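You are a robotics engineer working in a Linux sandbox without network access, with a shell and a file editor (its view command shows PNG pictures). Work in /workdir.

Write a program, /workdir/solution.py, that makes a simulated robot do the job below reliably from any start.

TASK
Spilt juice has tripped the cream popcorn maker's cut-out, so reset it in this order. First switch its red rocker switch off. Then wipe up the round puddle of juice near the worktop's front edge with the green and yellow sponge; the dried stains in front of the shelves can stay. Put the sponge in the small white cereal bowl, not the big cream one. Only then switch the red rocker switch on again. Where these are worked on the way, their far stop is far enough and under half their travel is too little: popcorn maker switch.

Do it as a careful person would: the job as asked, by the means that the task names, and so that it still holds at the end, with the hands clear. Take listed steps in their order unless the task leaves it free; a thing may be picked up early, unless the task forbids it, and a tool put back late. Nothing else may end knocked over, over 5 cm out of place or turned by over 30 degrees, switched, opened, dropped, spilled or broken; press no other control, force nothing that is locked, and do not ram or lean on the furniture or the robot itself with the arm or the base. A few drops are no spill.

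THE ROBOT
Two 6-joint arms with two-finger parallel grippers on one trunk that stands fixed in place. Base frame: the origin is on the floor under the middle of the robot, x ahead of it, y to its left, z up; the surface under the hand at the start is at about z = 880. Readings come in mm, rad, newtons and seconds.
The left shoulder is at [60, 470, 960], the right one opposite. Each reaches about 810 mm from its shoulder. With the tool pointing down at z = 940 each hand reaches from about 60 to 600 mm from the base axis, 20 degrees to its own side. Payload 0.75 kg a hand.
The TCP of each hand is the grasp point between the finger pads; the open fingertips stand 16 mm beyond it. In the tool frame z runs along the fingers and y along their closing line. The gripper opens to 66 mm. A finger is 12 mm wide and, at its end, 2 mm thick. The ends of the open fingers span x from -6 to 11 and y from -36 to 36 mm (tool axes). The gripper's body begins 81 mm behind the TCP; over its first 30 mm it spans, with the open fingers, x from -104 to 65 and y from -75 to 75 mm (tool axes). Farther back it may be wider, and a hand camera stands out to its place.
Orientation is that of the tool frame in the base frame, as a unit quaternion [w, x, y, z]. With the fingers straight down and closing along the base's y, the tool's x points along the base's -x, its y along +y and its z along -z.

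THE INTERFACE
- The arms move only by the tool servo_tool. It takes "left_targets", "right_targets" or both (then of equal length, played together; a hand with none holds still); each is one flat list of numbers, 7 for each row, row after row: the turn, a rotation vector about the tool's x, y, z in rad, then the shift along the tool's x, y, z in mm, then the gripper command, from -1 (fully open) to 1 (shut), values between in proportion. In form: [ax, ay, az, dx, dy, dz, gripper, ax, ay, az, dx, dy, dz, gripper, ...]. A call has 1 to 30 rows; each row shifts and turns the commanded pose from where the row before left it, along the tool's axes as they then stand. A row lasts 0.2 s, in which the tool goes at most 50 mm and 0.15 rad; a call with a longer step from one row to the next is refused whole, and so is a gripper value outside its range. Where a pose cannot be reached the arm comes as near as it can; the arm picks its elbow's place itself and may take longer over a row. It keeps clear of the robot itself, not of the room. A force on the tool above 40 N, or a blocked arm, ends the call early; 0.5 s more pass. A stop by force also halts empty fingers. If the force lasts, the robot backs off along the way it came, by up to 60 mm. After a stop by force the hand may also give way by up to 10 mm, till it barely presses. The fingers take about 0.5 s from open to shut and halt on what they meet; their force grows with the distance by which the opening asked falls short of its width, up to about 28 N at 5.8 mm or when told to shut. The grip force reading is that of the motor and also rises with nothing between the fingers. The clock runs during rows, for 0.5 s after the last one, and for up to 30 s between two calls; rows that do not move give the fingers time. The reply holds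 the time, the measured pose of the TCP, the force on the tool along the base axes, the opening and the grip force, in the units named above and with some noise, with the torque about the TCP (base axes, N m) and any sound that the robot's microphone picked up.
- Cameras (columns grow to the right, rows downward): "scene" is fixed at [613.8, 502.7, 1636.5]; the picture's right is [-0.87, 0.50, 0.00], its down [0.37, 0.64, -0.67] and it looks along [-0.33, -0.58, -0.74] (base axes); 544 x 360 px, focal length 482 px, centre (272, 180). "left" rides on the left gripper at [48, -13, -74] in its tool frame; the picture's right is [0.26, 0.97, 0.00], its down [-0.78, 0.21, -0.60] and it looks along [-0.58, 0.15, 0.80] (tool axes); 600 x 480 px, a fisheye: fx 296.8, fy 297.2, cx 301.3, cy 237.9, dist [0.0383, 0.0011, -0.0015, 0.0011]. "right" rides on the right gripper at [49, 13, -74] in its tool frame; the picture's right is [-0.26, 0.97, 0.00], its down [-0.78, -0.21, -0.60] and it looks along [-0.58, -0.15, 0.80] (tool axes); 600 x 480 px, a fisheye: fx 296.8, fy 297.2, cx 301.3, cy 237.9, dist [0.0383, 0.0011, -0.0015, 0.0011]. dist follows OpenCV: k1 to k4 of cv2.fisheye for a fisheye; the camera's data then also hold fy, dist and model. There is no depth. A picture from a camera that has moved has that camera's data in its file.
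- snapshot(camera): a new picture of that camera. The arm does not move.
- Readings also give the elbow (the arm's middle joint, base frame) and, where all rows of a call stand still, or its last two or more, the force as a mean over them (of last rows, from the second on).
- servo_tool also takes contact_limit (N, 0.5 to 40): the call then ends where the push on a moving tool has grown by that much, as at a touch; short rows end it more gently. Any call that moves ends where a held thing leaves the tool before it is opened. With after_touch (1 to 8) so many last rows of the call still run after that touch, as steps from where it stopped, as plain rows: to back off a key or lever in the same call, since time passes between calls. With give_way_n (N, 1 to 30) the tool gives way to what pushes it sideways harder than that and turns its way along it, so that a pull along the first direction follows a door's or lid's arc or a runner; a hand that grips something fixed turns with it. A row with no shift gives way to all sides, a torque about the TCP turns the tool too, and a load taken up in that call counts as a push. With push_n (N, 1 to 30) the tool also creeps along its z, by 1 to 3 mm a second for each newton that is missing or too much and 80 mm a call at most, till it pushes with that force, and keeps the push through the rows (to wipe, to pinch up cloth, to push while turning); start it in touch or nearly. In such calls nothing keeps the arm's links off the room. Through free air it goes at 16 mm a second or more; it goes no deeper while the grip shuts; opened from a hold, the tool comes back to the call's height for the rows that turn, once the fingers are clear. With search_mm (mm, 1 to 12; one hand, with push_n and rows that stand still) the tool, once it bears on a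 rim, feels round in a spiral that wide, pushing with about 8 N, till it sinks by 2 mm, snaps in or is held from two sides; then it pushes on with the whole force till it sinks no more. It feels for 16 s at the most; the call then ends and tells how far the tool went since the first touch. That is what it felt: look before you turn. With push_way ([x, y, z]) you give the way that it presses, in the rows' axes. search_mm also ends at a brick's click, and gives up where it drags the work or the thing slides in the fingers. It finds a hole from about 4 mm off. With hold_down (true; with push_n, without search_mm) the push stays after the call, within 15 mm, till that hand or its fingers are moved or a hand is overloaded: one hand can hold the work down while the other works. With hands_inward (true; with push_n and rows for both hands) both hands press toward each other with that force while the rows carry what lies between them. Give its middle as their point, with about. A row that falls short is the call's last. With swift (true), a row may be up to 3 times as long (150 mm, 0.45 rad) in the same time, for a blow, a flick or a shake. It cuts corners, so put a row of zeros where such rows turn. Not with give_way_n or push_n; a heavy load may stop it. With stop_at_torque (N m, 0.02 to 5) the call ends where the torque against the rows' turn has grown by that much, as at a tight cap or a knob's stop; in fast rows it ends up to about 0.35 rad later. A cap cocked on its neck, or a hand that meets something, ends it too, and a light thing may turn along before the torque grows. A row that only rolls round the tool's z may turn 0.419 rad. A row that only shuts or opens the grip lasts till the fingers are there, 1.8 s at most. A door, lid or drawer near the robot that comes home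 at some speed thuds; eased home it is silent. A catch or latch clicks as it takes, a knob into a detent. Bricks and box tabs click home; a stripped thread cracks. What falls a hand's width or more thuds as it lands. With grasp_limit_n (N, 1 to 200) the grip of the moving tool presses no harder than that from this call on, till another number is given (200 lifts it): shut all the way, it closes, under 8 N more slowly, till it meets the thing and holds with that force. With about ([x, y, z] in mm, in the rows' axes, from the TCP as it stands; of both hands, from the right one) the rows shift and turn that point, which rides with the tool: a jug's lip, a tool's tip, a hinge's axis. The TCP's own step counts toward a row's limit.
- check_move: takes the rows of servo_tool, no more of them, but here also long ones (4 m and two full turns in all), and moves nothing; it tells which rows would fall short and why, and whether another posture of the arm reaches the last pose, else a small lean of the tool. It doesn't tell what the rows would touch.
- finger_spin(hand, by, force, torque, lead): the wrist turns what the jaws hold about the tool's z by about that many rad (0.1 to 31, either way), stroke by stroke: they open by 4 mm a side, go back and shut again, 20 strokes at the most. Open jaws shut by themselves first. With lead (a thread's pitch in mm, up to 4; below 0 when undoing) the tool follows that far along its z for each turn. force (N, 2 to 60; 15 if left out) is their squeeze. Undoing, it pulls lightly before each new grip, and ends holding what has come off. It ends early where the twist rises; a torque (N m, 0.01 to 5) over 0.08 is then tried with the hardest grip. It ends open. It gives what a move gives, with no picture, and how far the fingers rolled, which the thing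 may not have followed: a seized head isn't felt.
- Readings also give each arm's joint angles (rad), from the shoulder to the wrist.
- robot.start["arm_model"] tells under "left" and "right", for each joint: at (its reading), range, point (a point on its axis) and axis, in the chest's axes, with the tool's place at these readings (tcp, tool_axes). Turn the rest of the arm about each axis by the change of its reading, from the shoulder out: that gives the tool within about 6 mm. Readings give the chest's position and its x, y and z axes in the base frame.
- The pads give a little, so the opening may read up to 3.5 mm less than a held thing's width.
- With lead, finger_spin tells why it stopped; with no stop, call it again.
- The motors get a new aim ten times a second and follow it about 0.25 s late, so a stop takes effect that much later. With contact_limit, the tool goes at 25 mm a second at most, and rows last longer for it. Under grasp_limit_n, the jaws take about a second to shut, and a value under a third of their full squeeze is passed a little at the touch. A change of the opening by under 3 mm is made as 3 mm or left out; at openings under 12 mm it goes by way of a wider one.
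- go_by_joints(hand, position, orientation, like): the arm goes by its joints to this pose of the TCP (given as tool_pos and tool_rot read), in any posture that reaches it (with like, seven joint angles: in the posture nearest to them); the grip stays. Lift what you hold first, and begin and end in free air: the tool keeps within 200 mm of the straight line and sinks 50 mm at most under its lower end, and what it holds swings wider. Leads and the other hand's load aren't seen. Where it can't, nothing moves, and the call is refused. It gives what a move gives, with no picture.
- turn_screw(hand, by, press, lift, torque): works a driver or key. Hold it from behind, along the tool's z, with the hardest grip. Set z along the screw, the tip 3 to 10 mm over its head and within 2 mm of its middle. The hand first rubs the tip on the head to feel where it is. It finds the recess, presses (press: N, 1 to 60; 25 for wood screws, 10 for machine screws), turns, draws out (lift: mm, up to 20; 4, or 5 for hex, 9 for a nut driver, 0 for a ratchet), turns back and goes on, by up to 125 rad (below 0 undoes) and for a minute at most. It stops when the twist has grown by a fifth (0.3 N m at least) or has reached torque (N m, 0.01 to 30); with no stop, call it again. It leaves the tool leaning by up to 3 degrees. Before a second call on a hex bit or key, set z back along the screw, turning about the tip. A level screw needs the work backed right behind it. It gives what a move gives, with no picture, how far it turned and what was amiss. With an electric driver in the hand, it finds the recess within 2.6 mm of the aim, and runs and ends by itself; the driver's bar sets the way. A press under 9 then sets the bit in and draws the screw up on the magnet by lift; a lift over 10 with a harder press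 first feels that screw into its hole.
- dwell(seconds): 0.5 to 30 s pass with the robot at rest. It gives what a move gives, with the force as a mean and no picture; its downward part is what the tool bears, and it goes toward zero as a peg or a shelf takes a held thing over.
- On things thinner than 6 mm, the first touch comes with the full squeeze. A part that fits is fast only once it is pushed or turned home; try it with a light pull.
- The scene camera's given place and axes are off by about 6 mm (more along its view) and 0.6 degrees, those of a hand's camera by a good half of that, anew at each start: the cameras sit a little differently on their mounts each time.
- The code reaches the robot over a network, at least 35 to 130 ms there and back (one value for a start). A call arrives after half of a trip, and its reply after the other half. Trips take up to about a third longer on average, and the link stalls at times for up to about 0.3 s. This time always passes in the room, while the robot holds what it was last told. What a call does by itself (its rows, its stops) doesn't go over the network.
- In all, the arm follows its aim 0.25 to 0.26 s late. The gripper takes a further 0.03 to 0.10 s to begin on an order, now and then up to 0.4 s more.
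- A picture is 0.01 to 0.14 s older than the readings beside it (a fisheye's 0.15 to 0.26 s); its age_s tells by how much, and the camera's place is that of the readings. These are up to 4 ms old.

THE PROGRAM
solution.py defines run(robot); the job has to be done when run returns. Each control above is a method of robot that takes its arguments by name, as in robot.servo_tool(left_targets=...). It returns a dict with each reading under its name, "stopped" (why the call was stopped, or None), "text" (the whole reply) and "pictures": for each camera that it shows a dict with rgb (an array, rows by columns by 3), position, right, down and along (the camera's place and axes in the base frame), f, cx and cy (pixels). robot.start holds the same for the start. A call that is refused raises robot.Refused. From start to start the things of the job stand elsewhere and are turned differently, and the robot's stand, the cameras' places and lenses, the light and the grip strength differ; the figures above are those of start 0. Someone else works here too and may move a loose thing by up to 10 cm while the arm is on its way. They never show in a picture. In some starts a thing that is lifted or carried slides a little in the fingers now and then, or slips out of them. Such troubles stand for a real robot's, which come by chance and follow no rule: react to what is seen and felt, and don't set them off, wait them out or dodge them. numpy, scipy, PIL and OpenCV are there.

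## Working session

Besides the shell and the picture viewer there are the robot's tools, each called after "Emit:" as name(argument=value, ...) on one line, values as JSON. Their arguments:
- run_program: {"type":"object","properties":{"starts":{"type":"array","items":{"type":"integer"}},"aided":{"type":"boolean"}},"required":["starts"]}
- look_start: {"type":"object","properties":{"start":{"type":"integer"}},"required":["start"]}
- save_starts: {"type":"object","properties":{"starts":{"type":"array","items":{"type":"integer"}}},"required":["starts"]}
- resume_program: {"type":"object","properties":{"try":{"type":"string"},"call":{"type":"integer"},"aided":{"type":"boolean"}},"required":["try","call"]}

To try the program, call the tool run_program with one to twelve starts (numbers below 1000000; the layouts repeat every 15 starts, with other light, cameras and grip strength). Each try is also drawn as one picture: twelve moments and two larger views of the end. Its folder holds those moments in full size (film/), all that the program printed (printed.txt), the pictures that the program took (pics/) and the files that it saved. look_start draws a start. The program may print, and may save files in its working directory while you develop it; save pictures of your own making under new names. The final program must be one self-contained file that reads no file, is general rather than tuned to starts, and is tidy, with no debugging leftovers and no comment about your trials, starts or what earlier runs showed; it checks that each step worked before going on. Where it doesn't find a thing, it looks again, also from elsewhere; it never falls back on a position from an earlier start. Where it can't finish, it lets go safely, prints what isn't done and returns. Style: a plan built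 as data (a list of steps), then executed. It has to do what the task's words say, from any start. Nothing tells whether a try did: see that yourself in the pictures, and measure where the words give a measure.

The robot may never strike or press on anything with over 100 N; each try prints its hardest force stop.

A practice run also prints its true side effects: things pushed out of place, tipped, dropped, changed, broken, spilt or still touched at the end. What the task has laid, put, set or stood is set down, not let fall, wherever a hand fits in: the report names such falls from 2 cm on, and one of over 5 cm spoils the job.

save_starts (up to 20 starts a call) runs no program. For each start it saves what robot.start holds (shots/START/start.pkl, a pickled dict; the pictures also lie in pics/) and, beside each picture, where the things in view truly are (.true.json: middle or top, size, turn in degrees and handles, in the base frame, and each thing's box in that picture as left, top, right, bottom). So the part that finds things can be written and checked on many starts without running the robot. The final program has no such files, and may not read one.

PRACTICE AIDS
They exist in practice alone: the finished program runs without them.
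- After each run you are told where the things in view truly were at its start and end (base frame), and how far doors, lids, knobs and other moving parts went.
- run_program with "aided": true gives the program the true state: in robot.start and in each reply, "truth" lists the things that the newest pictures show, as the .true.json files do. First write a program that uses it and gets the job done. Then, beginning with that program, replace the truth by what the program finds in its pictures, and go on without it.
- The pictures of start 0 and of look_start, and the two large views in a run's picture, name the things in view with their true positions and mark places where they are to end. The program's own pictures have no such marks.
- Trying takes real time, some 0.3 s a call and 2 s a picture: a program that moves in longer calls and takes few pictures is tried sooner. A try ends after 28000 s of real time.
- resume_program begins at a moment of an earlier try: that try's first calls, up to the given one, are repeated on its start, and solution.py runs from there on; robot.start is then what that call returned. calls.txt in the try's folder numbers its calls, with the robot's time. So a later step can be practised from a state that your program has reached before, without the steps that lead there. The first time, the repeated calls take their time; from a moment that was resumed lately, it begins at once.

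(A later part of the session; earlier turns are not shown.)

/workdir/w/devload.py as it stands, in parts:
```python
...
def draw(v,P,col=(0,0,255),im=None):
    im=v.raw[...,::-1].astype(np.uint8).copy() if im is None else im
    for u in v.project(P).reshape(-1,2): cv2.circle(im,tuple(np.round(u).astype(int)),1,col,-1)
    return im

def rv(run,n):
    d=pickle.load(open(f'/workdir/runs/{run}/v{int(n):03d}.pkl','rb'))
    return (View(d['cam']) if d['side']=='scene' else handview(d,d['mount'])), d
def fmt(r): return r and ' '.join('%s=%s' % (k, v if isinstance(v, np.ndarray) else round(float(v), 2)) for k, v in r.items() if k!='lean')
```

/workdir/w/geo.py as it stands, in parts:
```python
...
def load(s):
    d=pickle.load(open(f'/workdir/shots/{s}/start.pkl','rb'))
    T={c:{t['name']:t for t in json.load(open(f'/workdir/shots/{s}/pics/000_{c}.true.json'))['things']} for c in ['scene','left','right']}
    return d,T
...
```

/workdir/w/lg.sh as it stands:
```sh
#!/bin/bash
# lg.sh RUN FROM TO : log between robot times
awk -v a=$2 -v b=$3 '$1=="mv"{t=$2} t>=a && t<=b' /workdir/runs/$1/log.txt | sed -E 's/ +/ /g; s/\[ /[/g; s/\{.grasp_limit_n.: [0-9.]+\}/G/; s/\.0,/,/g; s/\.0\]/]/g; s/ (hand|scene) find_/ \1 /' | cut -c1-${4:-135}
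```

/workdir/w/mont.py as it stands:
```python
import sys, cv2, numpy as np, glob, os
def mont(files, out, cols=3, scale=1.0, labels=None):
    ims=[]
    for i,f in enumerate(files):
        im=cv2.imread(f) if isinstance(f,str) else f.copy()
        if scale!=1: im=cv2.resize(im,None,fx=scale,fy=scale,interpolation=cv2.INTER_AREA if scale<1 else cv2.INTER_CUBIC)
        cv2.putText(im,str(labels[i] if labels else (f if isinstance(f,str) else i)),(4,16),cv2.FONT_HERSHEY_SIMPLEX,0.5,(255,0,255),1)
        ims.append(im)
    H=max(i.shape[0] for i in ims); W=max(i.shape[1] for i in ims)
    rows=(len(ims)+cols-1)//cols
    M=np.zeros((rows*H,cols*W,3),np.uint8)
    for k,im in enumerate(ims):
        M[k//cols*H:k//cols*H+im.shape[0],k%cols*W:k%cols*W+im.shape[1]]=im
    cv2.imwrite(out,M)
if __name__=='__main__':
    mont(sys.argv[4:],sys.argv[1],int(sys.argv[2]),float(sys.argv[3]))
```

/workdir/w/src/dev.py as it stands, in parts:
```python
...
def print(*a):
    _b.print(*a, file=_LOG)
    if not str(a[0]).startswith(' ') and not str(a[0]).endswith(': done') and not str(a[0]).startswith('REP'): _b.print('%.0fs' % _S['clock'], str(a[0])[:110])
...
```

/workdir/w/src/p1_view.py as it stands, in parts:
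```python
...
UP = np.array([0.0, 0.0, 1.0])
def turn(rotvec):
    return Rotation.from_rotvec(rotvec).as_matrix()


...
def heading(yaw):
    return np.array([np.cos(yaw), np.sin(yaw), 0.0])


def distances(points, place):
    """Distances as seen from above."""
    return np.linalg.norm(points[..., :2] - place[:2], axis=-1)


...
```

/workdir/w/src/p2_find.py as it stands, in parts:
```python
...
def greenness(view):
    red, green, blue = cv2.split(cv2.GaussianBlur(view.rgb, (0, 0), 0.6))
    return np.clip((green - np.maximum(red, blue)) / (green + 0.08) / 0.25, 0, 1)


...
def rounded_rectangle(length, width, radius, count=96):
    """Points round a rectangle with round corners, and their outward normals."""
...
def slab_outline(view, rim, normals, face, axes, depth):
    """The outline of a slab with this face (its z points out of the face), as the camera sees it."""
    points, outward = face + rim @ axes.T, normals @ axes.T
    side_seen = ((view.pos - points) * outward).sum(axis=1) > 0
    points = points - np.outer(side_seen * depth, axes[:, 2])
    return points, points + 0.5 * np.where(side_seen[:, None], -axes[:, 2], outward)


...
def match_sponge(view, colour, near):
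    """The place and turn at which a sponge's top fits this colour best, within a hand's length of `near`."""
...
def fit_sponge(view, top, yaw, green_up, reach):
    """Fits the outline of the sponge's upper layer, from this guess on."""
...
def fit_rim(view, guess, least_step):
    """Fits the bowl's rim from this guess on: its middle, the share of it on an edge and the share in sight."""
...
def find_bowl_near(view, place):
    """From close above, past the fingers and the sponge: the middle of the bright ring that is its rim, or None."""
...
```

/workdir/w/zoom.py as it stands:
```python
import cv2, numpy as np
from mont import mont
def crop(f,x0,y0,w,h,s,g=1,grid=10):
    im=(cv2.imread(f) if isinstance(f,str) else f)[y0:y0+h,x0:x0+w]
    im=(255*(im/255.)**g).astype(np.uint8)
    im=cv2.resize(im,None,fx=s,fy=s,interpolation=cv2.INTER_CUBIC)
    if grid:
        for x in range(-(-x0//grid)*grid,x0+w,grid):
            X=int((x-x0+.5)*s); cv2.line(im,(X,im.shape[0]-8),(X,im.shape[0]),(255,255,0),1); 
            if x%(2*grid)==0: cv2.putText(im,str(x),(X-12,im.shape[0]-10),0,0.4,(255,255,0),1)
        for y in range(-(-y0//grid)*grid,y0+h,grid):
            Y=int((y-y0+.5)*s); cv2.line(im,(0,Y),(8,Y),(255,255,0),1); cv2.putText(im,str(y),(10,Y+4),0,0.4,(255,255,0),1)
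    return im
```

```bash
cd /workdir/w; ./lg.sh 025_start67 0 78 170 | grep -v "^ mv" | head -50; echo; ./lg.sh 025_start69 150 230 150 | grep -v "^ mv" | head -70
```

```text
 v001 hand fingertips [-0.1 -2.3 -4.8] | true 
 v002 hand fingertips [-1.2 1. 0.4] | true 
 v003 scene rough_switch None | true 
 v004 hand rough_switch pivot=[693.7 -38.3 931. ] yaw=0.0 | true 
 v005 scene bowl [592.3 137.9 949.7] | true 
 v006 scene puddle middle=[412.6 26.9 880. ] radius=35.64 score=1958.78 | true 
 v007 hand puddle middle=[428.3 4. 880. ] radius=37.25 score=2209.66 | true 
 v008 scene spot_sponge [346.8 -120.4 912. ] | true 
find the switch, the puddle, the sponge and the bowl: done
 v009 hand switch pivot=[627.3 -53.3 935. ] yaw=6.7 lean=[-6. -2.9] on=1.0 | true 
 v010 hand switch pivot=[622.5 -50.5 932.5] yaw=1.6 lean=[-4.3 -5.2] on=1.0 | true 
 v011 hand switch pivot=[627.2 -49.8 934. ] yaw=6.0 lean=[-5.1 -5.5] on=1.0 | true 
 v012 hand switch pivot=[627.2 -49.6 934.7] yaw=6.1 lean=[-4.7 -5.1] on=1.0 | true 
 v013 hand switch pivot=[626.9 -50.2 935.5] yaw=6.0 lean=[-4.7 -3.7] on=1.0 | true 
 v014 hand switch pivot=[627.1 -50.9 935.1] yaw=6.1 lean=[-4.7 -3.8] on=1.0 | true 
 v015 hand switch pivot=[621.2 -50.2 931.9] yaw=0.7 lean=[-4.3 -5.3] on=0.0 | true 
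switch the popcorn maker off: done
 v016 scene spot_sponge [346.8 -120.4 912. ] | true 
 v017 scene sponge top=[342.8 -133.2 914.8] yaw=24.0 green_up=1.0 lean=[-0.1 0. ] share=1.0 in_sight=1.0 | true 
 > pick_up 61s right 25
 v018 hand sponge None | true 
wipe up the puddle: the sponge is no longer under the hand
 > clear_hands 65s
 v019 scene spot_sponge [346.8 -120.5 912. ] | true 
 v020 scene sponge top=[342.8 -133.2 914.8] yaw=23.9 green_up=1.0 lean=[-0.1 0. ] share=1.0 in_sight=1.0 | true 
 > pick_up 71s right 25
 v021 hand sponge None | true 
wipe up the puddle: the sponge is no longer under the hand
 > clear_hands 75s

 v036 hand follow_sponge top=[358.8 -20.3 920.9] yaw=118.4 green_up=1.0 lean=[-2.4 3.1] share=0.78 in_sight=0.78 | true 
 tip [-0.6 3.5 37.1]
 v037 hand follow_sponge top=[360.9 -23. 918.9] yaw=118.8 green_up=1.0 lean=[-1.3 3.1] share=1.0 in_sight=1.0 | true 
 tip [-2.6 7.4 15.3]
 > straddle 156s left (5.16, 0.61, -1.0)
 v038 hand follow_sponge top=[360.9 -23. 918.8] yaw=118.8 green_up=1.0 lean=[-1.3 3.1] share=1.0 in_sight=1.0 | true 
 tip [-2.8 7.4 14.8]
 v039 hand follow_sponge top=[360.2 -20.3 918.1] yaw=119.0 green_up=1.0 lean=[-2.5 2.7] share=0.9 in_sight=0.92 | true 
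 tip [-0.7 8.7 -5.8]
 v040 hand follow_sponge top=[363.5 -19.2 918.2] yaw=118.2 green_up=1.0 lean=[-2.8 3. ] share=0.86 in_sight=0.89 | true 
 tip [-1.9 0.9 -7.5]
 v041 hand follow_sponge top=[365.6 -19.6 919.6] yaw=118.4 green_up=1.0 lean=[-3. 2.4] share=0.7 in_sight=0.83 | true 
 tip [-2.9 2.5 -17.9]
 > carry 171s left [593. 94.7 948.2] -35
 v042 scene bowl [593.1 94.8 948.2] | true 
 v043 hand bowl_near None | true 
 > carry 179s left [470.4 181.1 948.2] -35
 v044 scene bowl None | true 
 v045 scene bowl [593.4 94.5 948.1] | true 
 > carry 183s left [593.4 94.5 948.1] -35
 v046 scene bowl [593.4 94.5 948.1] | true 
 v047 hand bowl_near None | true 
 > carry 188s left [470.7 180.8 948.1] -35
 v048 scene bowl None | true 
 v049 scene bowl [593.4 94.6 948.1] | true 
 > carry 192s left [593.4 94.6 948.1] -35
 v050 scene bowl [593.4 94.6 948.1] | true 
 v051 hand bowl_near None | true 
 > carry 197s left [470.7 180.9 948.1] -35
 v052 scene bowl None | true 
 v053 scene bowl [593.3 94.5 948.1] | true 
 > carry 200s left [593.3 94.5 948.1] -35
 v054 scene bowl [593.4 94.6 948.1] | true 
 v055 hand bowl_near None | true 
 > carry 205s left [470.7 180.9 948.1] -35
 v056 scene bowl None | true 
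 v057 scene bowl [593.4 94.6 948.1] | true 
 > carry 209s left [593.4 94.6 948.1] -35
 v058 scene bowl [593.4 94.5 948.1] | true 
 v059 hand bowl_near None | true 
 > carry 214s left [470.7 180.9 948.1] -35
 v060 scene bowl None | true 
 v061 scene bowl [593.4 94.5 948.1] | true 
 > carry 218s left [593.4 94.5 948.1] -35
 v062 scene bowl [593.4 94.5 948.1] | true 
 v063 hand bowl_near None | true 
 > carry 222s left [470.7 180.9 948.1] -35
 v064 scene bowl None | true 
 v065 scene bowl [593.3 94.5 948.1] | true 
put the sponge in the cereal bowl: the hand won't line up with the bowl
 > clear_hands 226s
 > lay_down 226s left
 v066 scene bowl [593.3 94.6 948.1] | true 
 > carry 226s left [366.1 -60. 880. ] -60
 v067 scene bowl [593.4 94.6 948.1] | true 
```

```bash
cd /workdir/w; ./lg.sh 025_start66 110 180 150 | grep -v "^ mv" | head -50
```

```text
 > carry 115s right [407.7 -214.4 880. ] 48
 v027 scene bowl [380.9 65.6 948.6] | true 
wipe up the puddle: done
 > carry 129s right [380.9 65.6 948.7] 59
 v029 scene bowl [380.9 65.6 948.7] | true 
 v030 hand bowl_near [374.3 80.9 950.3] | true 
 > carry 135s right [374.3 80.9 950.3] 60
 v031 scene bowl None | true 
 v032 hand bowl_near None | true 
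 > carry 139s right [300. -49.4 950.3] 60
 v033 scene bowl None | true 
 v034 scene bowl [380.9 65.6 948.6] | true 
 > carry 142s right [380.9 65.6 948.6] 59
 v035 scene bowl [380.9 65.6 948.6] | true 
 v036 hand bowl_near None | true 
 > carry 147s right [303.8 -63.1 948.6] 59
 v037 scene bowl None | true 
 v038 scene bowl [380.9 65.6 948.6] | true 
 > carry 151s right [380.9 65.6 948.6] 59
 v039 scene bowl [380.9 65.6 948.6] | true 
 v040 hand bowl_near None | true 
 > carry 156s right [303.8 -63.1 948.6] 59
 v041 scene bowl None | true 
 v042 scene bowl [380.9 65.6 948.6] | true 
 > carry 159s right [380.9 65.6 948.6] 59
 v043 scene bowl [380.9 65.6 948.6] | true 
 v044 hand bowl_near None | true 
 > carry 164s right [303.8 -63.1 948.6] 59
 v045 scene bowl None | true 
 v046 scene bowl [380.9 65.6 948.6] | true 
 > carry 168s right [380.9 65.6 948.6] 59
 v047 scene bowl [380.9 65.6 948.6] | true 
 v048 hand bowl_near None | true 
 > carry 173s right [303.8 -63.1 948.6] 59
 v049 scene bowl None | true 
 v050 scene bowl [380.9 65.6 948.6] | true 
put the sponge in the cereal bowl: the hand won't line up with the bowl
 > clear_hands 177s
 > lay_down 177s right
 v051 scene bowl [380.9 65.6 948.6] | true 
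 > carry 177s right [527.7 -150. 880. ] 30
 v052 scene bowl [380.9 65.6 948.6] | true 
```

```bash
cd /workdir/w; python3 - <<'E'
import pickle, numpy as np
from mont import mont
L=[('025_start67',18),('025_start67',17),('025_start69',43),('025_start66',30),('025_start66',36),('025_start70',21)]
mont([np.ascontiguousarray(pickle.load(open(f'/workdir/runs/{r}/v{n:03d}.pkl','rb'))['cam']['rgb'][...,::-1]) for r,n in L],'/tmp/a.png',3,0.9,[f'{r[-2:]}:{n}' for r,n in L])
E
cat devload.py; cat t5.py | head -40
```

```text
import pickle, glob, time, json
for f in ('p1_view','p2_find'): exec(open(f'/workdir/w/src/{f}.py').read())
from geo import load, starts, q2R
from zoom import crop, mont
np.set_printoptions(precision=1,suppress=True,linewidth=200)
def handview(d,shift=None):
    v=View(d['cam'])
    if shift is not None: v.pos=v.pos-d['R']@shift
    v.ride_on(d['p'], d.get('lean', np.eye(3)))
    return v
def draw(v,P,col=(0,0,255),im=None):
    im=v.raw[...,::-1].astype(np.uint8).copy() if im is None else im
    for u in v.project(P).reshape(-1,2): cv2.circle(im,tuple(np.round(u).astype(int)),1,col,-1)
    return im

def rv(run,n):
    d=pickle.load(open(f'/workdir/runs/{run}/v{int(n):03d}.pkl','rb'))
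    return (View(d['cam']) if d['side']=='scene' else handview(d,d['mount'])), d
def fmt(r): return r and ' '.join('%s=%s' % (k, v if isinstance(v, np.ndarray) else round(float(v), 2)) for k, v in r.items() if k!='lean')
from devload import *
import sys, os
from multiprocessing import Pool
def posts(sw):
    m=np.array(sw)+[73,0,0]
    return np.array([[m[0],m[1],1180,75],[m[0],m[1]+70,1180,50],[m[0]-180,m[1]-310,1280,80]])
def one(a):
    r,n=a
    v,d=rv(r,n); T=rv(r,7)[1]['truth']; t=T.get('cereal bowl',{}).get('centre')
    f=find_bowl(v,posts(T['popcorn maker switch']['pivot']))
    return r,n,d['side'],None if f is None else np.linalg.norm(f[:2]-t[:2]), d.get('p',[0,0,0])[2]
jobs=[]
for r in sorted(glob.glob('/workdir/runs/02[13]_start*')):
    for f in sorted(glob.glob(r+'/v*.pkl'))[:60]:
        d=pickle.load(open(f,'rb'))
        if d['side']=='scene' or d['p'][2]>1090: jobs.append((os.path.basename(r),int(f[-7:-4])))
R=Pool(2).map(one,jobs)
for side in ('scene','left','right'):
    e=[x for x in R if x[2]==side]; f=np.array([x[3] for x in e if x[3] is not None])
    print(side,len(e),'found',len(f),'err pct',np.percentile(f,[50,90,100]) if len(f) else '', 'bad',[(x[0],x[1],round(x[3])) for x in e if x[3] and x[3]>30])
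    if side!='right': print('  missed',sorted(set(x[0] for x in e if x[3] is None)))
```

View /tmp/a.png

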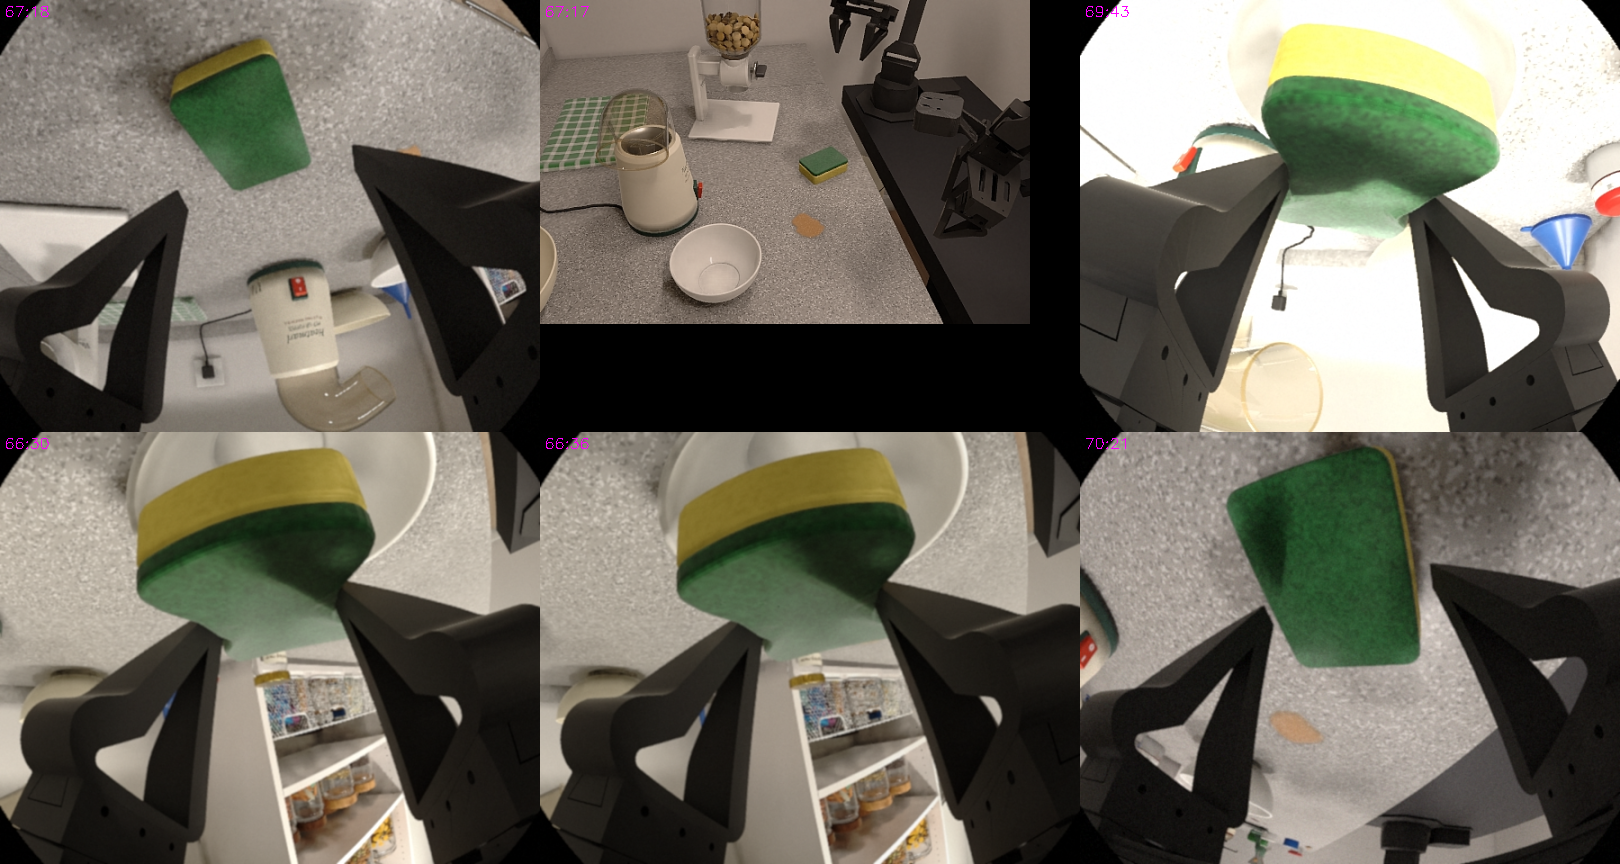

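```bash
cd /workdir/w; cat > t10.py <<'E'
from devload import *
v,d=rv('025_start67',18); near=np.array([342.8,-133.2,914.8])
s,top,yaw=match_sponge(v,greenness(v),near); print(s,top,np.degrees(yaw))
f=fit_sponge(v,top,yaw,True,np.clip(3000/np.linalg.norm(top-v.pos),5,30)); print(fmt(f), np.degrees(Rotation.from_matrix(f['lean']).as_rotvec()))
f2=fit_sponge(v,f['top'],f['yaw'],True,16); print(fmt(f2), np.degrees(Rotation.from_matrix(f2['lean']).as_rotvec()))
rim,n=rounded_rectangle(90,60,6)
def out(f):
    P=slab_outline(v,rim,n,f['top'],turn(f['yaw']*UP),8)[0]
    return v.hinge+(P-v.hinge)@(v.lean.T@f['lean']).T
im=draw(v,out(f)); im=draw(v,slab_outline(v,rim,n,top,turn(yaw*UP),8)[0],(255,0,0),im)
ims=[im]
for r,n_,pl in [('025_start69',44,[593,94.7]),('025_start66',31,[381,66]),('025_start66',33,[381,66]),('025_start66',37,[381,66]),('025_start69',43,[593,94.7])]:
    v,d=rv(r,n_); b=find_bowl_near(v,np.array(pl+[948.])); print(r,n_,b, fit_rim(v,np.array(pl+[948.]),0.04))
    ims.append(v.raw[...,::-1].astype(np.uint8).copy())
ims[-1]=rv('025_start69',2)[0].raw[...,::-1].astype(np.uint8).copy()
mont(ims,'/tmp/a.png',3,0.9)
E
python3 t10.py
```

```text
0.75996 [ 360. -146.  912.] 29.999999999999996
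top=[ 353.9 -139.5  916.3] yaw=0.49 green_up=1.0 share=0.73 in_sight=1.0 [-4.2 -2.6  0. ]
top=[ 353.4 -137.9  918.8] yaw=0.49 green_up=1.0 share=1.0 in_sight=1.0 [-5.2 -1.8  0. ]
025_start69 44 [593.4  95.4 948.3] (array([593.4,  95.5, 948.3]), np.float64(0.7111111111111111), np.float64(0.7222222222222222))
025_start66 31 None (array([381.2,  65.6, 948.7]), np.float64(0.7444444444444445), np.float64(0.7777777777777778))
025_start66 33 None (array([381.1,  65.9, 948.6]), np.float64(0.7111111111111111), np.float64(0.7888888888888889))
025_start66 37 None (array([381.2,  65.7, 948.6]), np.float64(0.7444444444444445), np.float64(0.7888888888888889))
025_start69 43 None (array([592.4,  90.5, 947.9]), np.float64(0.05555555555555555), np.float64(0.4666666666666667))
```

View /tmp/a.png

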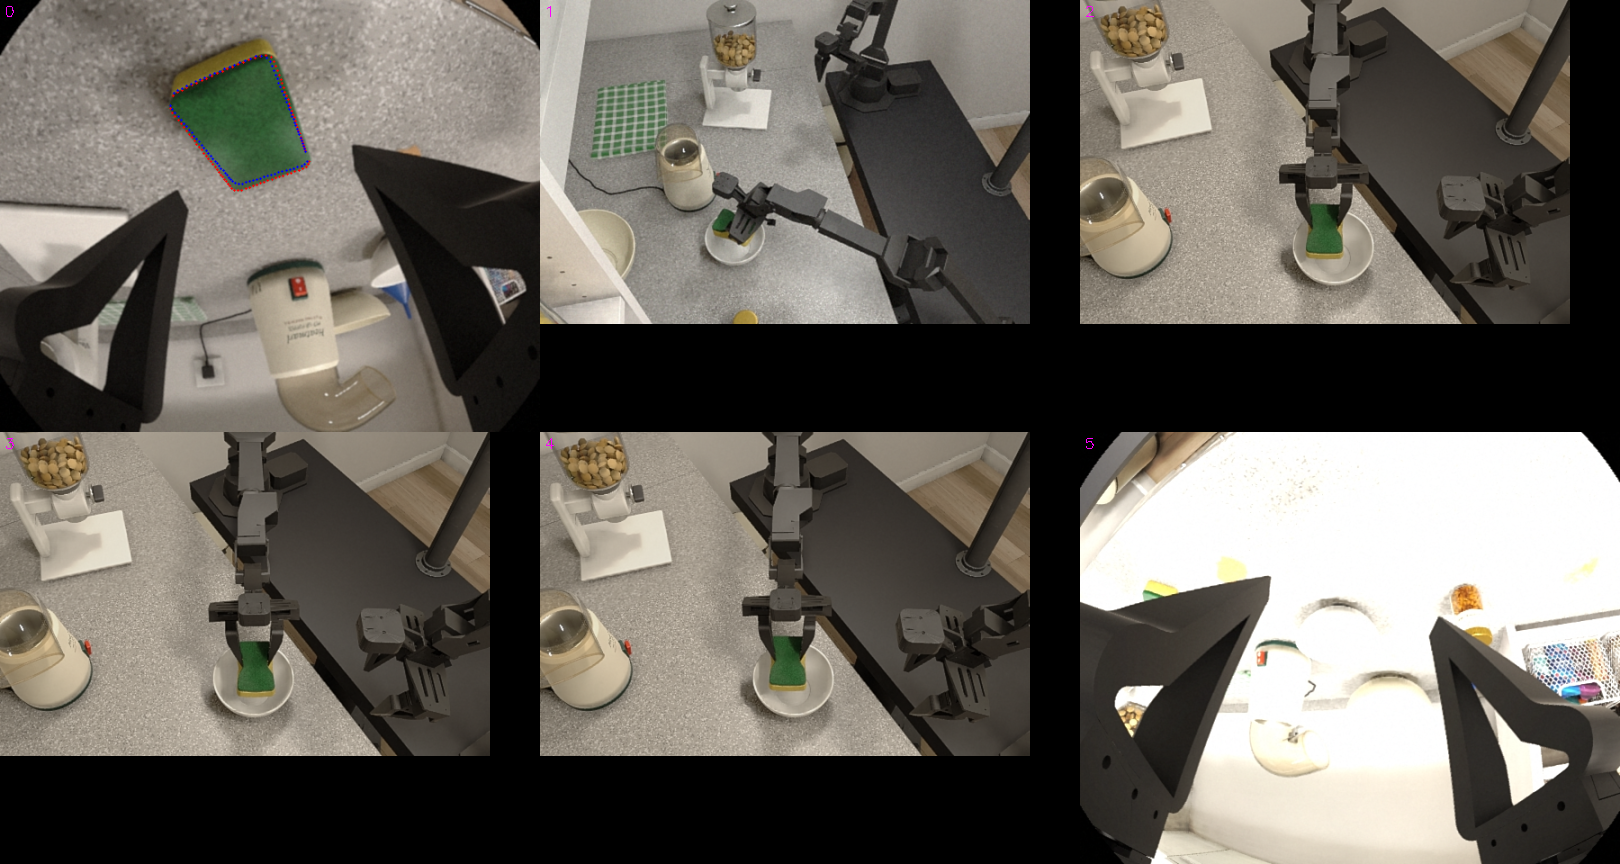

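```bash
cd /workdir/w; cat > t11.py <<'E'
from devload import *
import os
rows=[]
for s in sorted(int(x) for x in os.listdir('/workdir/shots') if x.isdigit()):
    st=pickle.load(open(f'/workdir/shots/{s}/start.pkl','rb'))
    for c in ('scene','left','right'):
        im=st['pictures'][c]['rgb']; rows.append((s,c,np.percentile(im.mean(2),75),(im.min(2)>248).mean()))
for r in sorted(glob.glob('/workdir/runs/025_*')):
    for n,c in ((1,'right'),(2,'left'),(3,'scene')):
        im=pickle.load(open(r+'/v%03d.pkl'%n,'rb'))['cam']['rgb']; rows.append((int(r.split('start')[1]),c,np.percentile(im.mean(2),75),(im.min(2)>248).mean()))
for c in ('scene','left','right'):
    e=sorted([r for r in rows if r[1]==c],key=lambda r:r[2])
    print(c,len(e),np.percentile([r[2] for r in e],[0,10,50,90,100]),'dark',[(r[0],round(r[2])) for r in e[:4]],'bright',[(r[0],round(r[2]),round(r[3],2)) for r in e[-7:]])
E
python3 t11.py
```

```text
scene 66 [128.7 137.2 151.7 174.  215.7] dark [(72, 129), (67, 130), (29, 133), (53, 133)] bright [(65, 175, np.float64(0.0)), (4, 178, np.float64(0.01)), (15, 180, np.float64(0.02)), (16, 180, np.float64(0.0)), (50, 180, np.float64(0.02)), (2, 180, np.float64(0.03)), (0, 216, np.float64(0.03))]
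left 66 [127.3 144.  160.7 179.2 254.7] dark [(17, 127), (53, 132), (45, 134), (34, 142)] bright [(3, 180, np.float64(0.0)), (21, 181, np.float64(0.02)), (36, 182, np.float64(0.0)), (5, 182, np.float64(0.0)), (64, 182, np.float64(0.0)), (68, 202, np.float64(0.01)), (69, 255, np.float64(0.45))]
right 66 [116.  129.5 148.  174.7 200.3] dark [(46, 116), (39, 118), (6, 119), (45, 119)] bright [(66, 175, np.float64(0.0)), (65, 175, np.float64(0.0)), (15, 177, np.float64(0.01)), (5, 179, np.float64(0.0)), (50, 179, np.float64(0.0)), (55, 193, np.float64(0.02)), (18, 200, np.float64(0.01))]
```

Emit:
save_starts(starts=[1005,1006,1007,1008,1009,1010,1011,1012,1013,1014,1015,1016,1017,1019,1020,1021,1022,1023,1024,1025])

```text
shots/1005: start.pkl, pics/000_scene.true.json, pics/000_right.true.json, pics/000_left.true.json
shots/1006: start.pkl, pics/000_scene.true.json, pics/000_right.true.json, pics/000_left.true.json
shots/1007: start.pkl, pics/000_scene.true.json, pics/000_right.true.json, pics/000_left.true.json
start 1008: the simulator could not run this start; take another
start 1009: the simulator could not run this start; take another
shots/1010: start.pkl, pics/000_scene.true.json, pics/000_right.true.json, pics/000_left.true.json
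shots/1011: start.pkl, pics/000_scene.true.json, pics/000_right.true.json, pics/000_left.true.json
shots/1012: start.pkl, pics/000_scene.true.json, pics/000_right.true.json, pics/000_left.true.json
shots/1013: start.pkl, pics/000_scene.true.json, pics/000_right.true.json, pics/000_left.true.json
shots/1014: start.pkl, pics/000_scene.true.json, pics/000_right.true.json, pics/000_left.true.json
shots/1015: start.pkl, pics/000_scene.true.json, pics/000_right.true.json, pics/000_left.true.json
shots/1016: start.pkl, pics/000_scene.true.json, pics/000_right.true.json, pics/000_left.true.json
shots/1017: start.pkl, pics/000_scene.true.json, pics/000_right.true.json, pics/000_left.true.json
shots/1019: start.pkl, pics/000_scene.true.json, pics/000_right.true.json, pics/000_left.true.json
shots/1020: start.pkl, pics/000_scene.true.json, pics/000_right.true.json, pics/000_left.true.json
shots/1021: start.pkl, pics/000_scene.true.json, pics/000_right.true.json, pics/000_left.true.json
shots/1022: start.pkl, pics/000_scene.true.json, pics/000_right.true.json, pics/000_left.true.json
shots/1023: start.pkl, pics/000_scene.true.json, pics/000_right.true.json, pics/000_left.true.json
shots/1024: start.pkl, pics/000_scene.true.json, pics/000_right.true.json, pics/000_left.true.json
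shots/1025: start.pkl, pics/000_scene.true.json, pics/000_right.true.json, pics/000_left.true.json
```

Emit:
save_starts(starts=[1026,1027,1028,1029,1030,1031,1032,1034,1035,1036,1037,1038,1039,1040,1041,1042,1043,1044,1045,1046])

```text
shots/1026: start.pkl, pics/000_scene.true.json, pics/000_right.true.json, pics/000_left.true.json
shots/1027: start.pkl, pics/000_scene.true.json, pics/000_right.true.json, pics/000_left.true.json
shots/1028: start.pkl, pics/000_scene.true.json, pics/000_right.true.json, pics/000_left.true.json
shots/1029: start.pkl, pics/000_scene.true.json, pics/000_right.true.json, pics/000_left.true.json
shots/1030: start.pkl, pics/000_scene.true.json, pics/000_right.true.json, pics/000_left.true.json
shots/1031: start.pkl, pics/000_scene.true.json, pics/000_right.true.json, pics/000_left.true.json
shots/1032: start.pkl, pics/000_scene.true.json, pics/000_right.true.json, pics/000_left.true.json
shots/1034: start.pkl, pics/000_scene.true.json, pics/000_right.true.json, pics/000_left.true.json
shots/1035: start.pkl, pics/000_scene.true.json, pics/000_right.true.json, pics/000_left.true.json
shots/1036: start.pkl, pics/000_scene.true.json, pics/000_right.true.json, pics/000_left.true.json
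shots/1037: start.pkl, pics/000_scene.true.json, pics/000_right.true.json, pics/000_left.true.json
shots/1038: start.pkl, pics/000_scene.true.json, pics/000_right.true.json, pics/000_left.true.json
shots/1039: start.pkl, pics/000_scene.true.json, pics/000_right.true.json, pics/000_left.true.json
shots/1040: start.pkl, pics/000_scene.true.json, pics/000_right.true.json, pics/000_left.true.json
shots/1041: start.pkl, pics/000_scene.true.json, pics/000_right.true.json, pics/000_left.true.json
shots/1042: start.pkl, pics/000_scene.true.json, pics/000_right.true.json, pics/000_left.true.json
shots/1043: start.pkl, pics/000_scene.true.json, pics/000_right.true.json, pics/000_left.true.json
shots/1044: start.pkl, pics/000_scene.true.json, pics/000_right.true.json, pics/000_left.true.json
shots/1045: start.pkl, pics/000_scene.true.json, pics/000_right.true.json, pics/000_left.true.json
shots/1046: start.pkl, pics/000_scene.true.json, pics/000_right.true.json, pics/000_left.true.json
```

Emit:
save_starts(starts=[1047,1049,1050,1051,1052,1053,1054,1055,1056,1057,1058,1059,1060,1061,1062,1064,1065,1066,1067,1068])

```text
shots/1047: start.pkl, pics/000_scene.true.json, pics/000_right.true.json, pics/000_left.true.json
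shots/1049: start.pkl, pics/000_scene.true.json, pics/000_right.true.json, pics/000_left.true.json
shots/1050: start.pkl, pics/000_scene.true.json, pics/000_right.true.json, pics/000_left.true.json
shots/1051: start.pkl, pics/000_scene.true.json, pics/000_right.true.json, pics/000_left.true.json
start 1052: the simulator could not run this start; take another
shots/1053: start.pkl, pics/000_scene.true.json, pics/000_right.true.json, pics/000_left.true.json
shots/1054: start.pkl, pics/000_scene.true.json, pics/000_right.true.json, pics/000_left.true.json
shots/1055: start.pkl, pics/000_scene.true.json, pics/000_right.true.json, pics/000_left.true.json
shots/1056: start.pkl, pics/000_scene.true.json, pics/000_right.true.json, pics/000_left.true.json
shots/1057: start.pkl, pics/000_scene.true.json, pics/000_right.true.json, pics/000_left.true.json
shots/1058: start.pkl, pics/000_scene.true.json, pics/000_right.true.json, pics/000_left.true.json
shots/1059: start.pkl, pics/000_scene.true.json, pics/000_right.true.json, pics/000_left.true.json
shots/1060: start.pkl, pics/000_scene.true.json, pics/000_right.true.json, pics/000_left.true.json
start 1061: the simulator could not run this start; take another
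shots/1062: start.pkl, pics/000_scene.true.json, pics/000_right.true.json, pics/000_left.true.json
shots/1064: start.pkl, pics/000_scene.true.json, pics/000_right.true.json, pics/000_left.true.json
shots/1065: start.pkl, pics/000_scene.true.json, pics/000_right.true.json, pics/000_left.true.json
start 1066: the simulator could not run this start; take another
shots/1067: start.pkl, pics/000_scene.true.json, pics/000_right.true.json, pics/000_left.true.json
shots/1068: start.pkl, pics/000_scene.true.json, pics/000_right.true.json, pics/000_left.true.json
```

Emit:
save_starts(starts=[1069,1070,1071,1072,1073,1074,1075,1076,1077,1079,1080,1081,1082,1083,1084,1085,1086,1087,1088,1089])

```text
shots/1069: start.pkl, pics/000_scene.true.json, pics/000_right.true.json, pics/000_left.true.json
shots/1070: start.pkl, pics/000_scene.true.json, pics/000_right.true.json, pics/000_left.true.json
shots/1071: start.pkl, pics/000_scene.true.json, pics/000_right.true.json, pics/000_left.true.json
shots/1072: start.pkl, pics/000_scene.true.json, pics/000_right.true.json, pics/000_left.true.json
shots/1073: start.pkl, pics/000_scene.true.json, pics/000_right.true.json, pics/000_left.true.json
shots/1074: start.pkl, pics/000_scene.true.json, pics/000_right.true.json, pics/000_left.true.json
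shots/1075: start.pkl, pics/000_scene.true.json, pics/000_right.true.json, pics/000_left.true.json
shots/1076: start.pkl, pics/000_scene.true.json, pics/000_right.true.json, pics/000_left.true.json
shots/1077: start.pkl, pics/000_scene.true.json, pics/000_right.true.json, pics/000_left.true.json
shots/1079: start.pkl, pics/000_scene.true.json, pics/000_right.true.json, pics/000_left.true.json
shots/1080: start.pkl, pics/000_scene.true.json, pics/000_right.true.json, pics/000_left.true.json
shots/1081: start.pkl, pics/000_scene.true.json, pics/000_right.true.json, pics/000_left.true.json
shots/1082: start.pkl, pics/000_scene.true.json, pics/000_right.true.json, pics/000_left.true.json
shots/1083: start.pkl, pics/000_scene.true.json, pics/000_right.true.json, pics/000_left.true.json
shots/1084: start.pkl, pics/000_scene.true.json, pics/000_right.true.json, pics/000_left.true.json
shots/1085: start.pkl, pics/000_scene.true.json, pics/000_right.true.json, pics/000_left.true.json
shots/1086: start.pkl, pics/000_scene.true.json, pics/000_right.true.json, pics/000_left.true.json
shots/1087: start.pkl, pics/000_scene.true.json, pics/000_right.true.json, pics/000_left.true.json
shots/1088: start.pkl, pics/000_scene.true.json, pics/000_right.true.json, pics/000_left.true.json
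shots/1089: start.pkl, pics/000_scene.true.json, pics/000_right.true.json, pics/000_left.true.json
```

```bash
cd /workdir/w; sed -i 's/round(r\[3\],2)/round(float(r[3]),2)/' t11.py; python3 t11.py
```

```text
scene 141 [126.3 139.  153.  172.7 215.7] dark [(1037, 126), (72, 129), (67, 130), (1027, 132)] bright [(15, 180, 0.02), (16, 180, 0.0), (50, 180, 0.02), (1057, 180, 0.01), (2, 180, 0.03), (1069, 207, 0.05), (0, 216, 0.03)]
left 141 [127.3 143.3 160.3 180.7 254.7] dark [(17, 127), (1011, 131), (53, 132), (1041, 133)] bright [(1021, 188, 0.01), (1014, 189, 0.0), (1057, 190, 0.01), (1030, 190, 0.01), (68, 202, 0.01), (1025, 210, 0.02), (69, 255, 0.45)]
right 141 [113.7 135.3 150.  170.7 200.3] dark [(1042, 114), (46, 116), (39, 118), (6, 119)] bright [(50, 179, 0.0), (1029, 182, 0.01), (1021, 187, 0.0), (55, 193, 0.02), (1015, 196, 0.01), (1025, 196, 0.01), (18, 200, 0.01)]
```

```bash
cd /workdir/runs; for r in 023_start*; do echo "== $r"; grep -E "scene find_bowl \[" $r/log.txt | head -1 | cut -c1-110; grep -E "find_bowl_near|RELEASE " $r/log.txt | tail -4 | cut -c1-130; done 2>&1 | sed -E 's/ +/ /g' | head -70
```

```text
== 023_start14
 RELEASE level 880.0 tcp [301.6 4.1 924.4] sag 0.7 [302.0, -7.0, 907.0] 924.0
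 v038 hand find_bowl_near rim=[470.2 126.3 947.3] share=0.5 seen=0.51 score=3.58 | true [468.0, 124.0, 914.0] 
 RELEASE level 903.0 tcp [472. 125.9 950.5] sag 2.6 [466.0, 127.0, 928.0] 947.0
 v042 hand find_bowl_near rim=[465.4 123.4 944.3] share=1.0 seen=1.0 score=7.9 | true [468.0, 124.0, 914.0] 
== 023_start16
 RELEASE level 880.0 tcp [349.9 31.6 926. ] sag 5.1 [351.0, 28.0, 904.0] 925.0
 v042 hand find_bowl_near rim=[382.2 198.3 947.2] share=0.46 seen=0.54 score=3.26 | true [381.0, 197.0, 914.0] 
 RELEASE level 903.0 tcp [385.7 195.7 952.9] sag 4.1 [383.0, 197.0, 928.0] 948.0
 v046 hand find_bowl_near rim=[383.5 200.8 945.9] share=1.0 seen=0.99 score=6.12 | true [381.0, 197.0, 914.0] 
== 023_start17
 v033 hand find_bowl_near rim=[537. 232. 946.5] share=0.53 seen=0.61 score=3.33 | true [538.0, 230.0, 914.0] 
 v034 hand find_bowl_near rim=[536.3 232.3 946.6] share=0.36 seen=0.5 score=2.78 | true [538.0, 230.0, 914.0] 
 RELEASE level 903.0 tcp [537.4 232.8 944.1] sag -3.0 [538.0, 231.0, 927.0] 946.0
 v038 hand find_bowl_near rim=[536.4 232.8 945.6] share=0.99 seen=1.0 score=5.52 | true [538.0, 230.0, 914.0] 
== 023_start18
 v037 hand find_bowl_near rim=[451.6 139.3 948.5] share=0.47 seen=0.48 score=3.5 | true [452.0, 140.0, 914.0] 
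 v038 hand find_bowl_near rim=[451.7 140. 948.2] share=0.42 seen=0.44 score=2.55 | true [452.0, 140.0, 914.0] 
 RELEASE level 903.0 tcp [455.1 137.8 950.7] sag 4.2 [451.0, 145.0, 927.0] 946.0
 v042 hand find_bowl_near rim=[450.7 143.4 947.3] share=0.8 seen=1.0 score=6.7 | true [452.0, 140.0, 914.0] 
== 023_start19
 RELEASE level 880.0 tcp [349. 28.8 923.7] sag 0.1 [347.0, 37.0, 905.0] 924.0
 v041 hand find_bowl_near rim=[541.5 148. 948.1] share=0.41 seen=0.52 score=2.55 | true [544.0, 149.0, 914.0] 
 RELEASE level 903.0 tcp [541.7 146.5 949.8] sag 4.3 [541.0, 152.0, 924.0] 943.0
 v045 hand find_bowl_near rim=[539. 147.1 946.3] share=0.78 seen=1.0 score=7.91 | true [544.0, 149.0, 914.0] 
== 023_start20
 RELEASE level 880.0 tcp [293.4 -24.8 926.8] sag 2.0 [294.0, -32.0, 907.0] 926.0
 v041 hand find_bowl_near rim=[468.8 111.3 948.6] share=0.42 seen=0.46 score=2.72 | true [467.0, 109.0, 914.0] 
 RELEASE level 903.0 tcp [471.9 109.7 952.8] sag 5.1 [472.0, 110.0, 927.0] 947.0
 v045 hand find_bowl_near rim=[468.5 113.9 947.3] share=1.0 seen=1.0 score=5.29 | true [467.0, 109.0, 914.0] 
== 023_start21
 v112 hand find_bowl_near None | true [382.0, 69.0, 914.0] 
 RELEASE level 880.0 tcp [ 481. -193.8 929.5] sag 7.7 [481.0, -201.0, 901.0] 920.0
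 v125 hand find_bowl_near None | true [382.0, 69.0, 914.0] 
 RELEASE level 880.0 tcp [ 477.9 -190. 931.6] sag 7.6 [478.0, -197.0, 903.0] 922.0
== 023_start22
 RELEASE level 880.0 tcp [343.8 -59.2 923.7] sag -0.2 [344.0, -54.0, 911.0] 930.0
 v041 hand find_bowl_near rim=[594.8 123.1 952.2] share=0.4 seen=0.44 score=2.67 | true [596.0, 129.0, 914.0] 
 RELEASE level 903.0 tcp [591.9 125.5 954.1] sag 9.1 [600.0, 131.0, 923.0] 942.0
 v045 hand find_bowl_near rim=[586.5 123.8 948.6] share=0.79 seen=1.0 score=8.16 | true [596.0, 129.0, 914.0] 
== 023_start23
 RELEASE level 880.0 tcp [340.8 -92. 926.2] sag 2.4 [341.0, -88.0, 909.0] 931.0
 v040 hand find_bowl_near rim=[634.6 166.6 948.6] share=0.36 seen=0.5 score=2.92 | true [635.0, 167.0, 914.0] 
 RELEASE level 903.0 tcp [629.9 170.1 953.2] sag 6.1 [639.0, 166.0, 928.0] 947.0
 v044 hand find_bowl_near rim=[631.2 167.1 946.4] share=0.79 seen=1.0 score=8.07 | true [635.0, 167.0, 914.0] 
== 023_start24
 RELEASE level 880.0 tcp [342.9 2.5 927.4] sag 2.0 [340.0, 11.0, 909.0] 929.0
 v040 hand find_bowl_near rim=[597.6 93.7 951.9] share=0.33 seen=0.46 score=2.21 | true [597.0, 91.0, 914.0] 
 RELEASE level 903.0 tcp [593.5 96.2 952. ] sag 8.7 [599.0, 90.0, 924.0] 943.0
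 v044 hand find_bowl_near rim=[595.9 94.2 949.7] share=1.0 seen=1.0 score=6.83 | true [597.0, 91.0, 914.0] 
```

```bash
cd /workdir/w; cat t7.py | head -30; cat geo.py | head -30; nproc
```

```text
from devload import *
import sys, os, re
from multiprocessing import Pool
def one(a):
    r,n=a
    v,d=rv(r,n); t=d['truth'].get('sponge')
    if not t or d.get('hold'): return []
    c=np.array(t['centre']); sp=spot_sponge(v); f=find_sponge(v,c)
    return [(r,n,d['side'],t['top_z'],None if sp is None else float(distances(sp,c)),f and (float(distances(f['top'],c)),f['share'],f['in_sight']),np.linalg.norm(c-v.pos),sp)]
jobs=sorted(set((x[0],x[1]) for x in pickle.load(open('/tmp/t7.pkl','rb'))))
R=sum(Pool(2).map(one,jobs),[])
pickle.dump(R,open('/tmp/t8.pkl','wb'))
for name,sel in (('scene',lambda x:x[2]=='scene'),('far',lambda x:x[2]!='scene' and x[6]>250),('near',lambda x:x[2]!='scene' and x[6]<=250)):
    for lab,f in (('flat',lambda x:x[3]<915),('odd',lambda x:x[3]>=915)):
        e=[x for x in R if sel(x) and f(x)]
        if not e: continue
        sp=[x[4] for x in e if x[4] is not None]; ff=[x[5][0] for x in e if x[5]]
        print(name,lab,len(e),'spotted',len(sp),np.percentile(sp,[50,90,100]) if sp else '','fit',len(ff),np.percentile(ff,[50,90,100]) if ff else '')
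print('bad spot',[(x[0][4:],x[1],x[2][0],int(x[4])) for x in R if x[4] and x[4]>55][:20])
print('odd fit',[(x[0][4:],x[1],x[2][0],x[3],np.round(x[5],2)) for x in R if x[5] and x[3]>=915][:10])
print('unspotted scene',[(x[0][4:],x[1]) for x in R if x[2]=='scene' and x[4] is None][:20])
print('unfit near',[(x[0][4:],x[1]) for x in R if x[2]!='scene' and x[6]<=250 and x[3]<915 and not x[5]][:20])
import numpy as np, cv2, pickle, json
from scipy.spatial.transform import Rotation as Rot
from scipy.optimize import least_squares
def axes(c): return np.array([c['right'],c['down'],c['along']],float).T
def proj_cam(c,q):
    q=np.atleast_2d(q)
    if c.get('model')=='fisheye':
        r=np.hypot(q[:,0],q[:,1]); th=np.arctan2(r,q[:,2]); k=c['dist']
        td=th*(1+k[0]*th**2+k[1]*th**4+k[2]*th**6+k[3]*th**8); s=td/np.maximum(r,1e-9)
        return np.c_[c['f']*q[:,0]*s+c['cx'],c['fy']*q[:,1]*s+c['cy']]
    return np.c_[c['f']*q[:,0]/q[:,2]+c['cx'],c['f']*q[:,1]/q[:,2]+c['cy']]
def proj(c,P): return proj_cam(c,(np.atleast_2d(P)-np.array(c['position']))@axes(c))
def rays_cam(c,uv):
    uv=np.atleast_2d(np.array(uv,float))
    x=(uv[:,0]-c['cx'])/c['f']; y=(uv[:,1]-c['cy'])/c.get('fy',c['f'])
    if c.get('model')=='fisheye':
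        td=np.hypot(x,y); th=td.copy(); k=c['dist']
        for _ in range(10): th=td/(1+k[0]*th**2+k[1]*th**4+k[2]*th**6+k[3]*th**8)
        s=np.sin(th)/np.maximum(td,1e-9); return np.c_[x*s,y*s,np.cos(th)]
    d=np.c_[x,y,np.ones(len(x))]; return d/np.linalg.norm(d,axis=1)[:,None]
def rays(c,uv): return rays_cam(c,uv)@axes(c).T
def on_plane(c,uv,z):
    d=rays(c,uv); p=np.array(c['position']); return p+d*((z-p[2])/d[:,2])[:,None]
def q2R(q): return Rot.from_quat([q[1],q[2],q[3],q[0]]).as_matrix()
def load(s):
    d=pickle.load(open(f'/workdir/shots/{s}/start.pkl','rb'))
    T={c:{t['name']:t for t in json.load(open(f'/workdir/shots/{s}/pics/000_{c}.true.json'))['things']} for c in ['scene','left','right']}
    return d,T
def starts():
    import glob,os
2
```

```bash
cd /workdir/w; cat > t12.py <<'E'
from devload import *
import os
rng=np.random.default_rng(0)
B={63:(452,140),64:(544,149),65:(467,109),66:(382,69),67:(596,129),68:(635,167),69:(597,91),70:(455,138),71:(346,246),72:(548,160)}
for step in (0.04,0.07,0.1):
  pos,neg=[],[]
  for s,b in B.items():
    r=f'025_start{s}'; ns=[int(f[-7:-4]) for f in sorted(glob.glob(f'/workdir/runs/{r}/v*.pkl'))[:70]]
    ns=[n for n in ns if pickle.load(open(f'/workdir/runs/{r}/v{n:03d}.pkl','rb'))['side']=='scene']
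    for n in ns[:1]+ns[-4:]:
        v,_=rv(r,n); p=np.array([*b,948.])
        f=fit_rim(v,p,step); pos.append((s,n,distances(f[0],p),f[1],f[2]))
        for k in range(3):
            q=p+rng.uniform(35,100)*heading(rng.uniform(0,6.3)); f=fit_rim(v,q,step); neg.append((s,n,distances(f[0],p),f[1],f[2]))
  pos,neg=np.array(pos),np.array(neg)
  print(step,'pos ratio',np.round(np.percentile(pos[:,3]/pos[:,4],[0,5,20,50]),2).tolist(),'in_sight',pos[:,4].min().round(2),'err',pos[:,2].max().round(),'neg ratio',np.round(np.percentile(neg[:,3]/np.maximum(neg[:,4],.01),[50,90,97,100]),2).tolist())
E
python3 t12.py
```

```text
0.04 pos ratio [0.47, 0.59, 1.0, 1.0] in_sight 0.7 err 13.0 neg ratio [0.43, 0.54, 0.59, 0.62]
0.07 pos ratio [0.9, 0.98, 1.0, 1.0] in_sight 0.7 err 13.0 neg ratio [0.32, 0.42, 0.47, 0.53]
0.1 pos ratio [0.89, 0.97, 1.0, 1.0] in_sight 0.7 err 13.0 neg ratio [0.23, 0.36, 0.41, 0.43]
```

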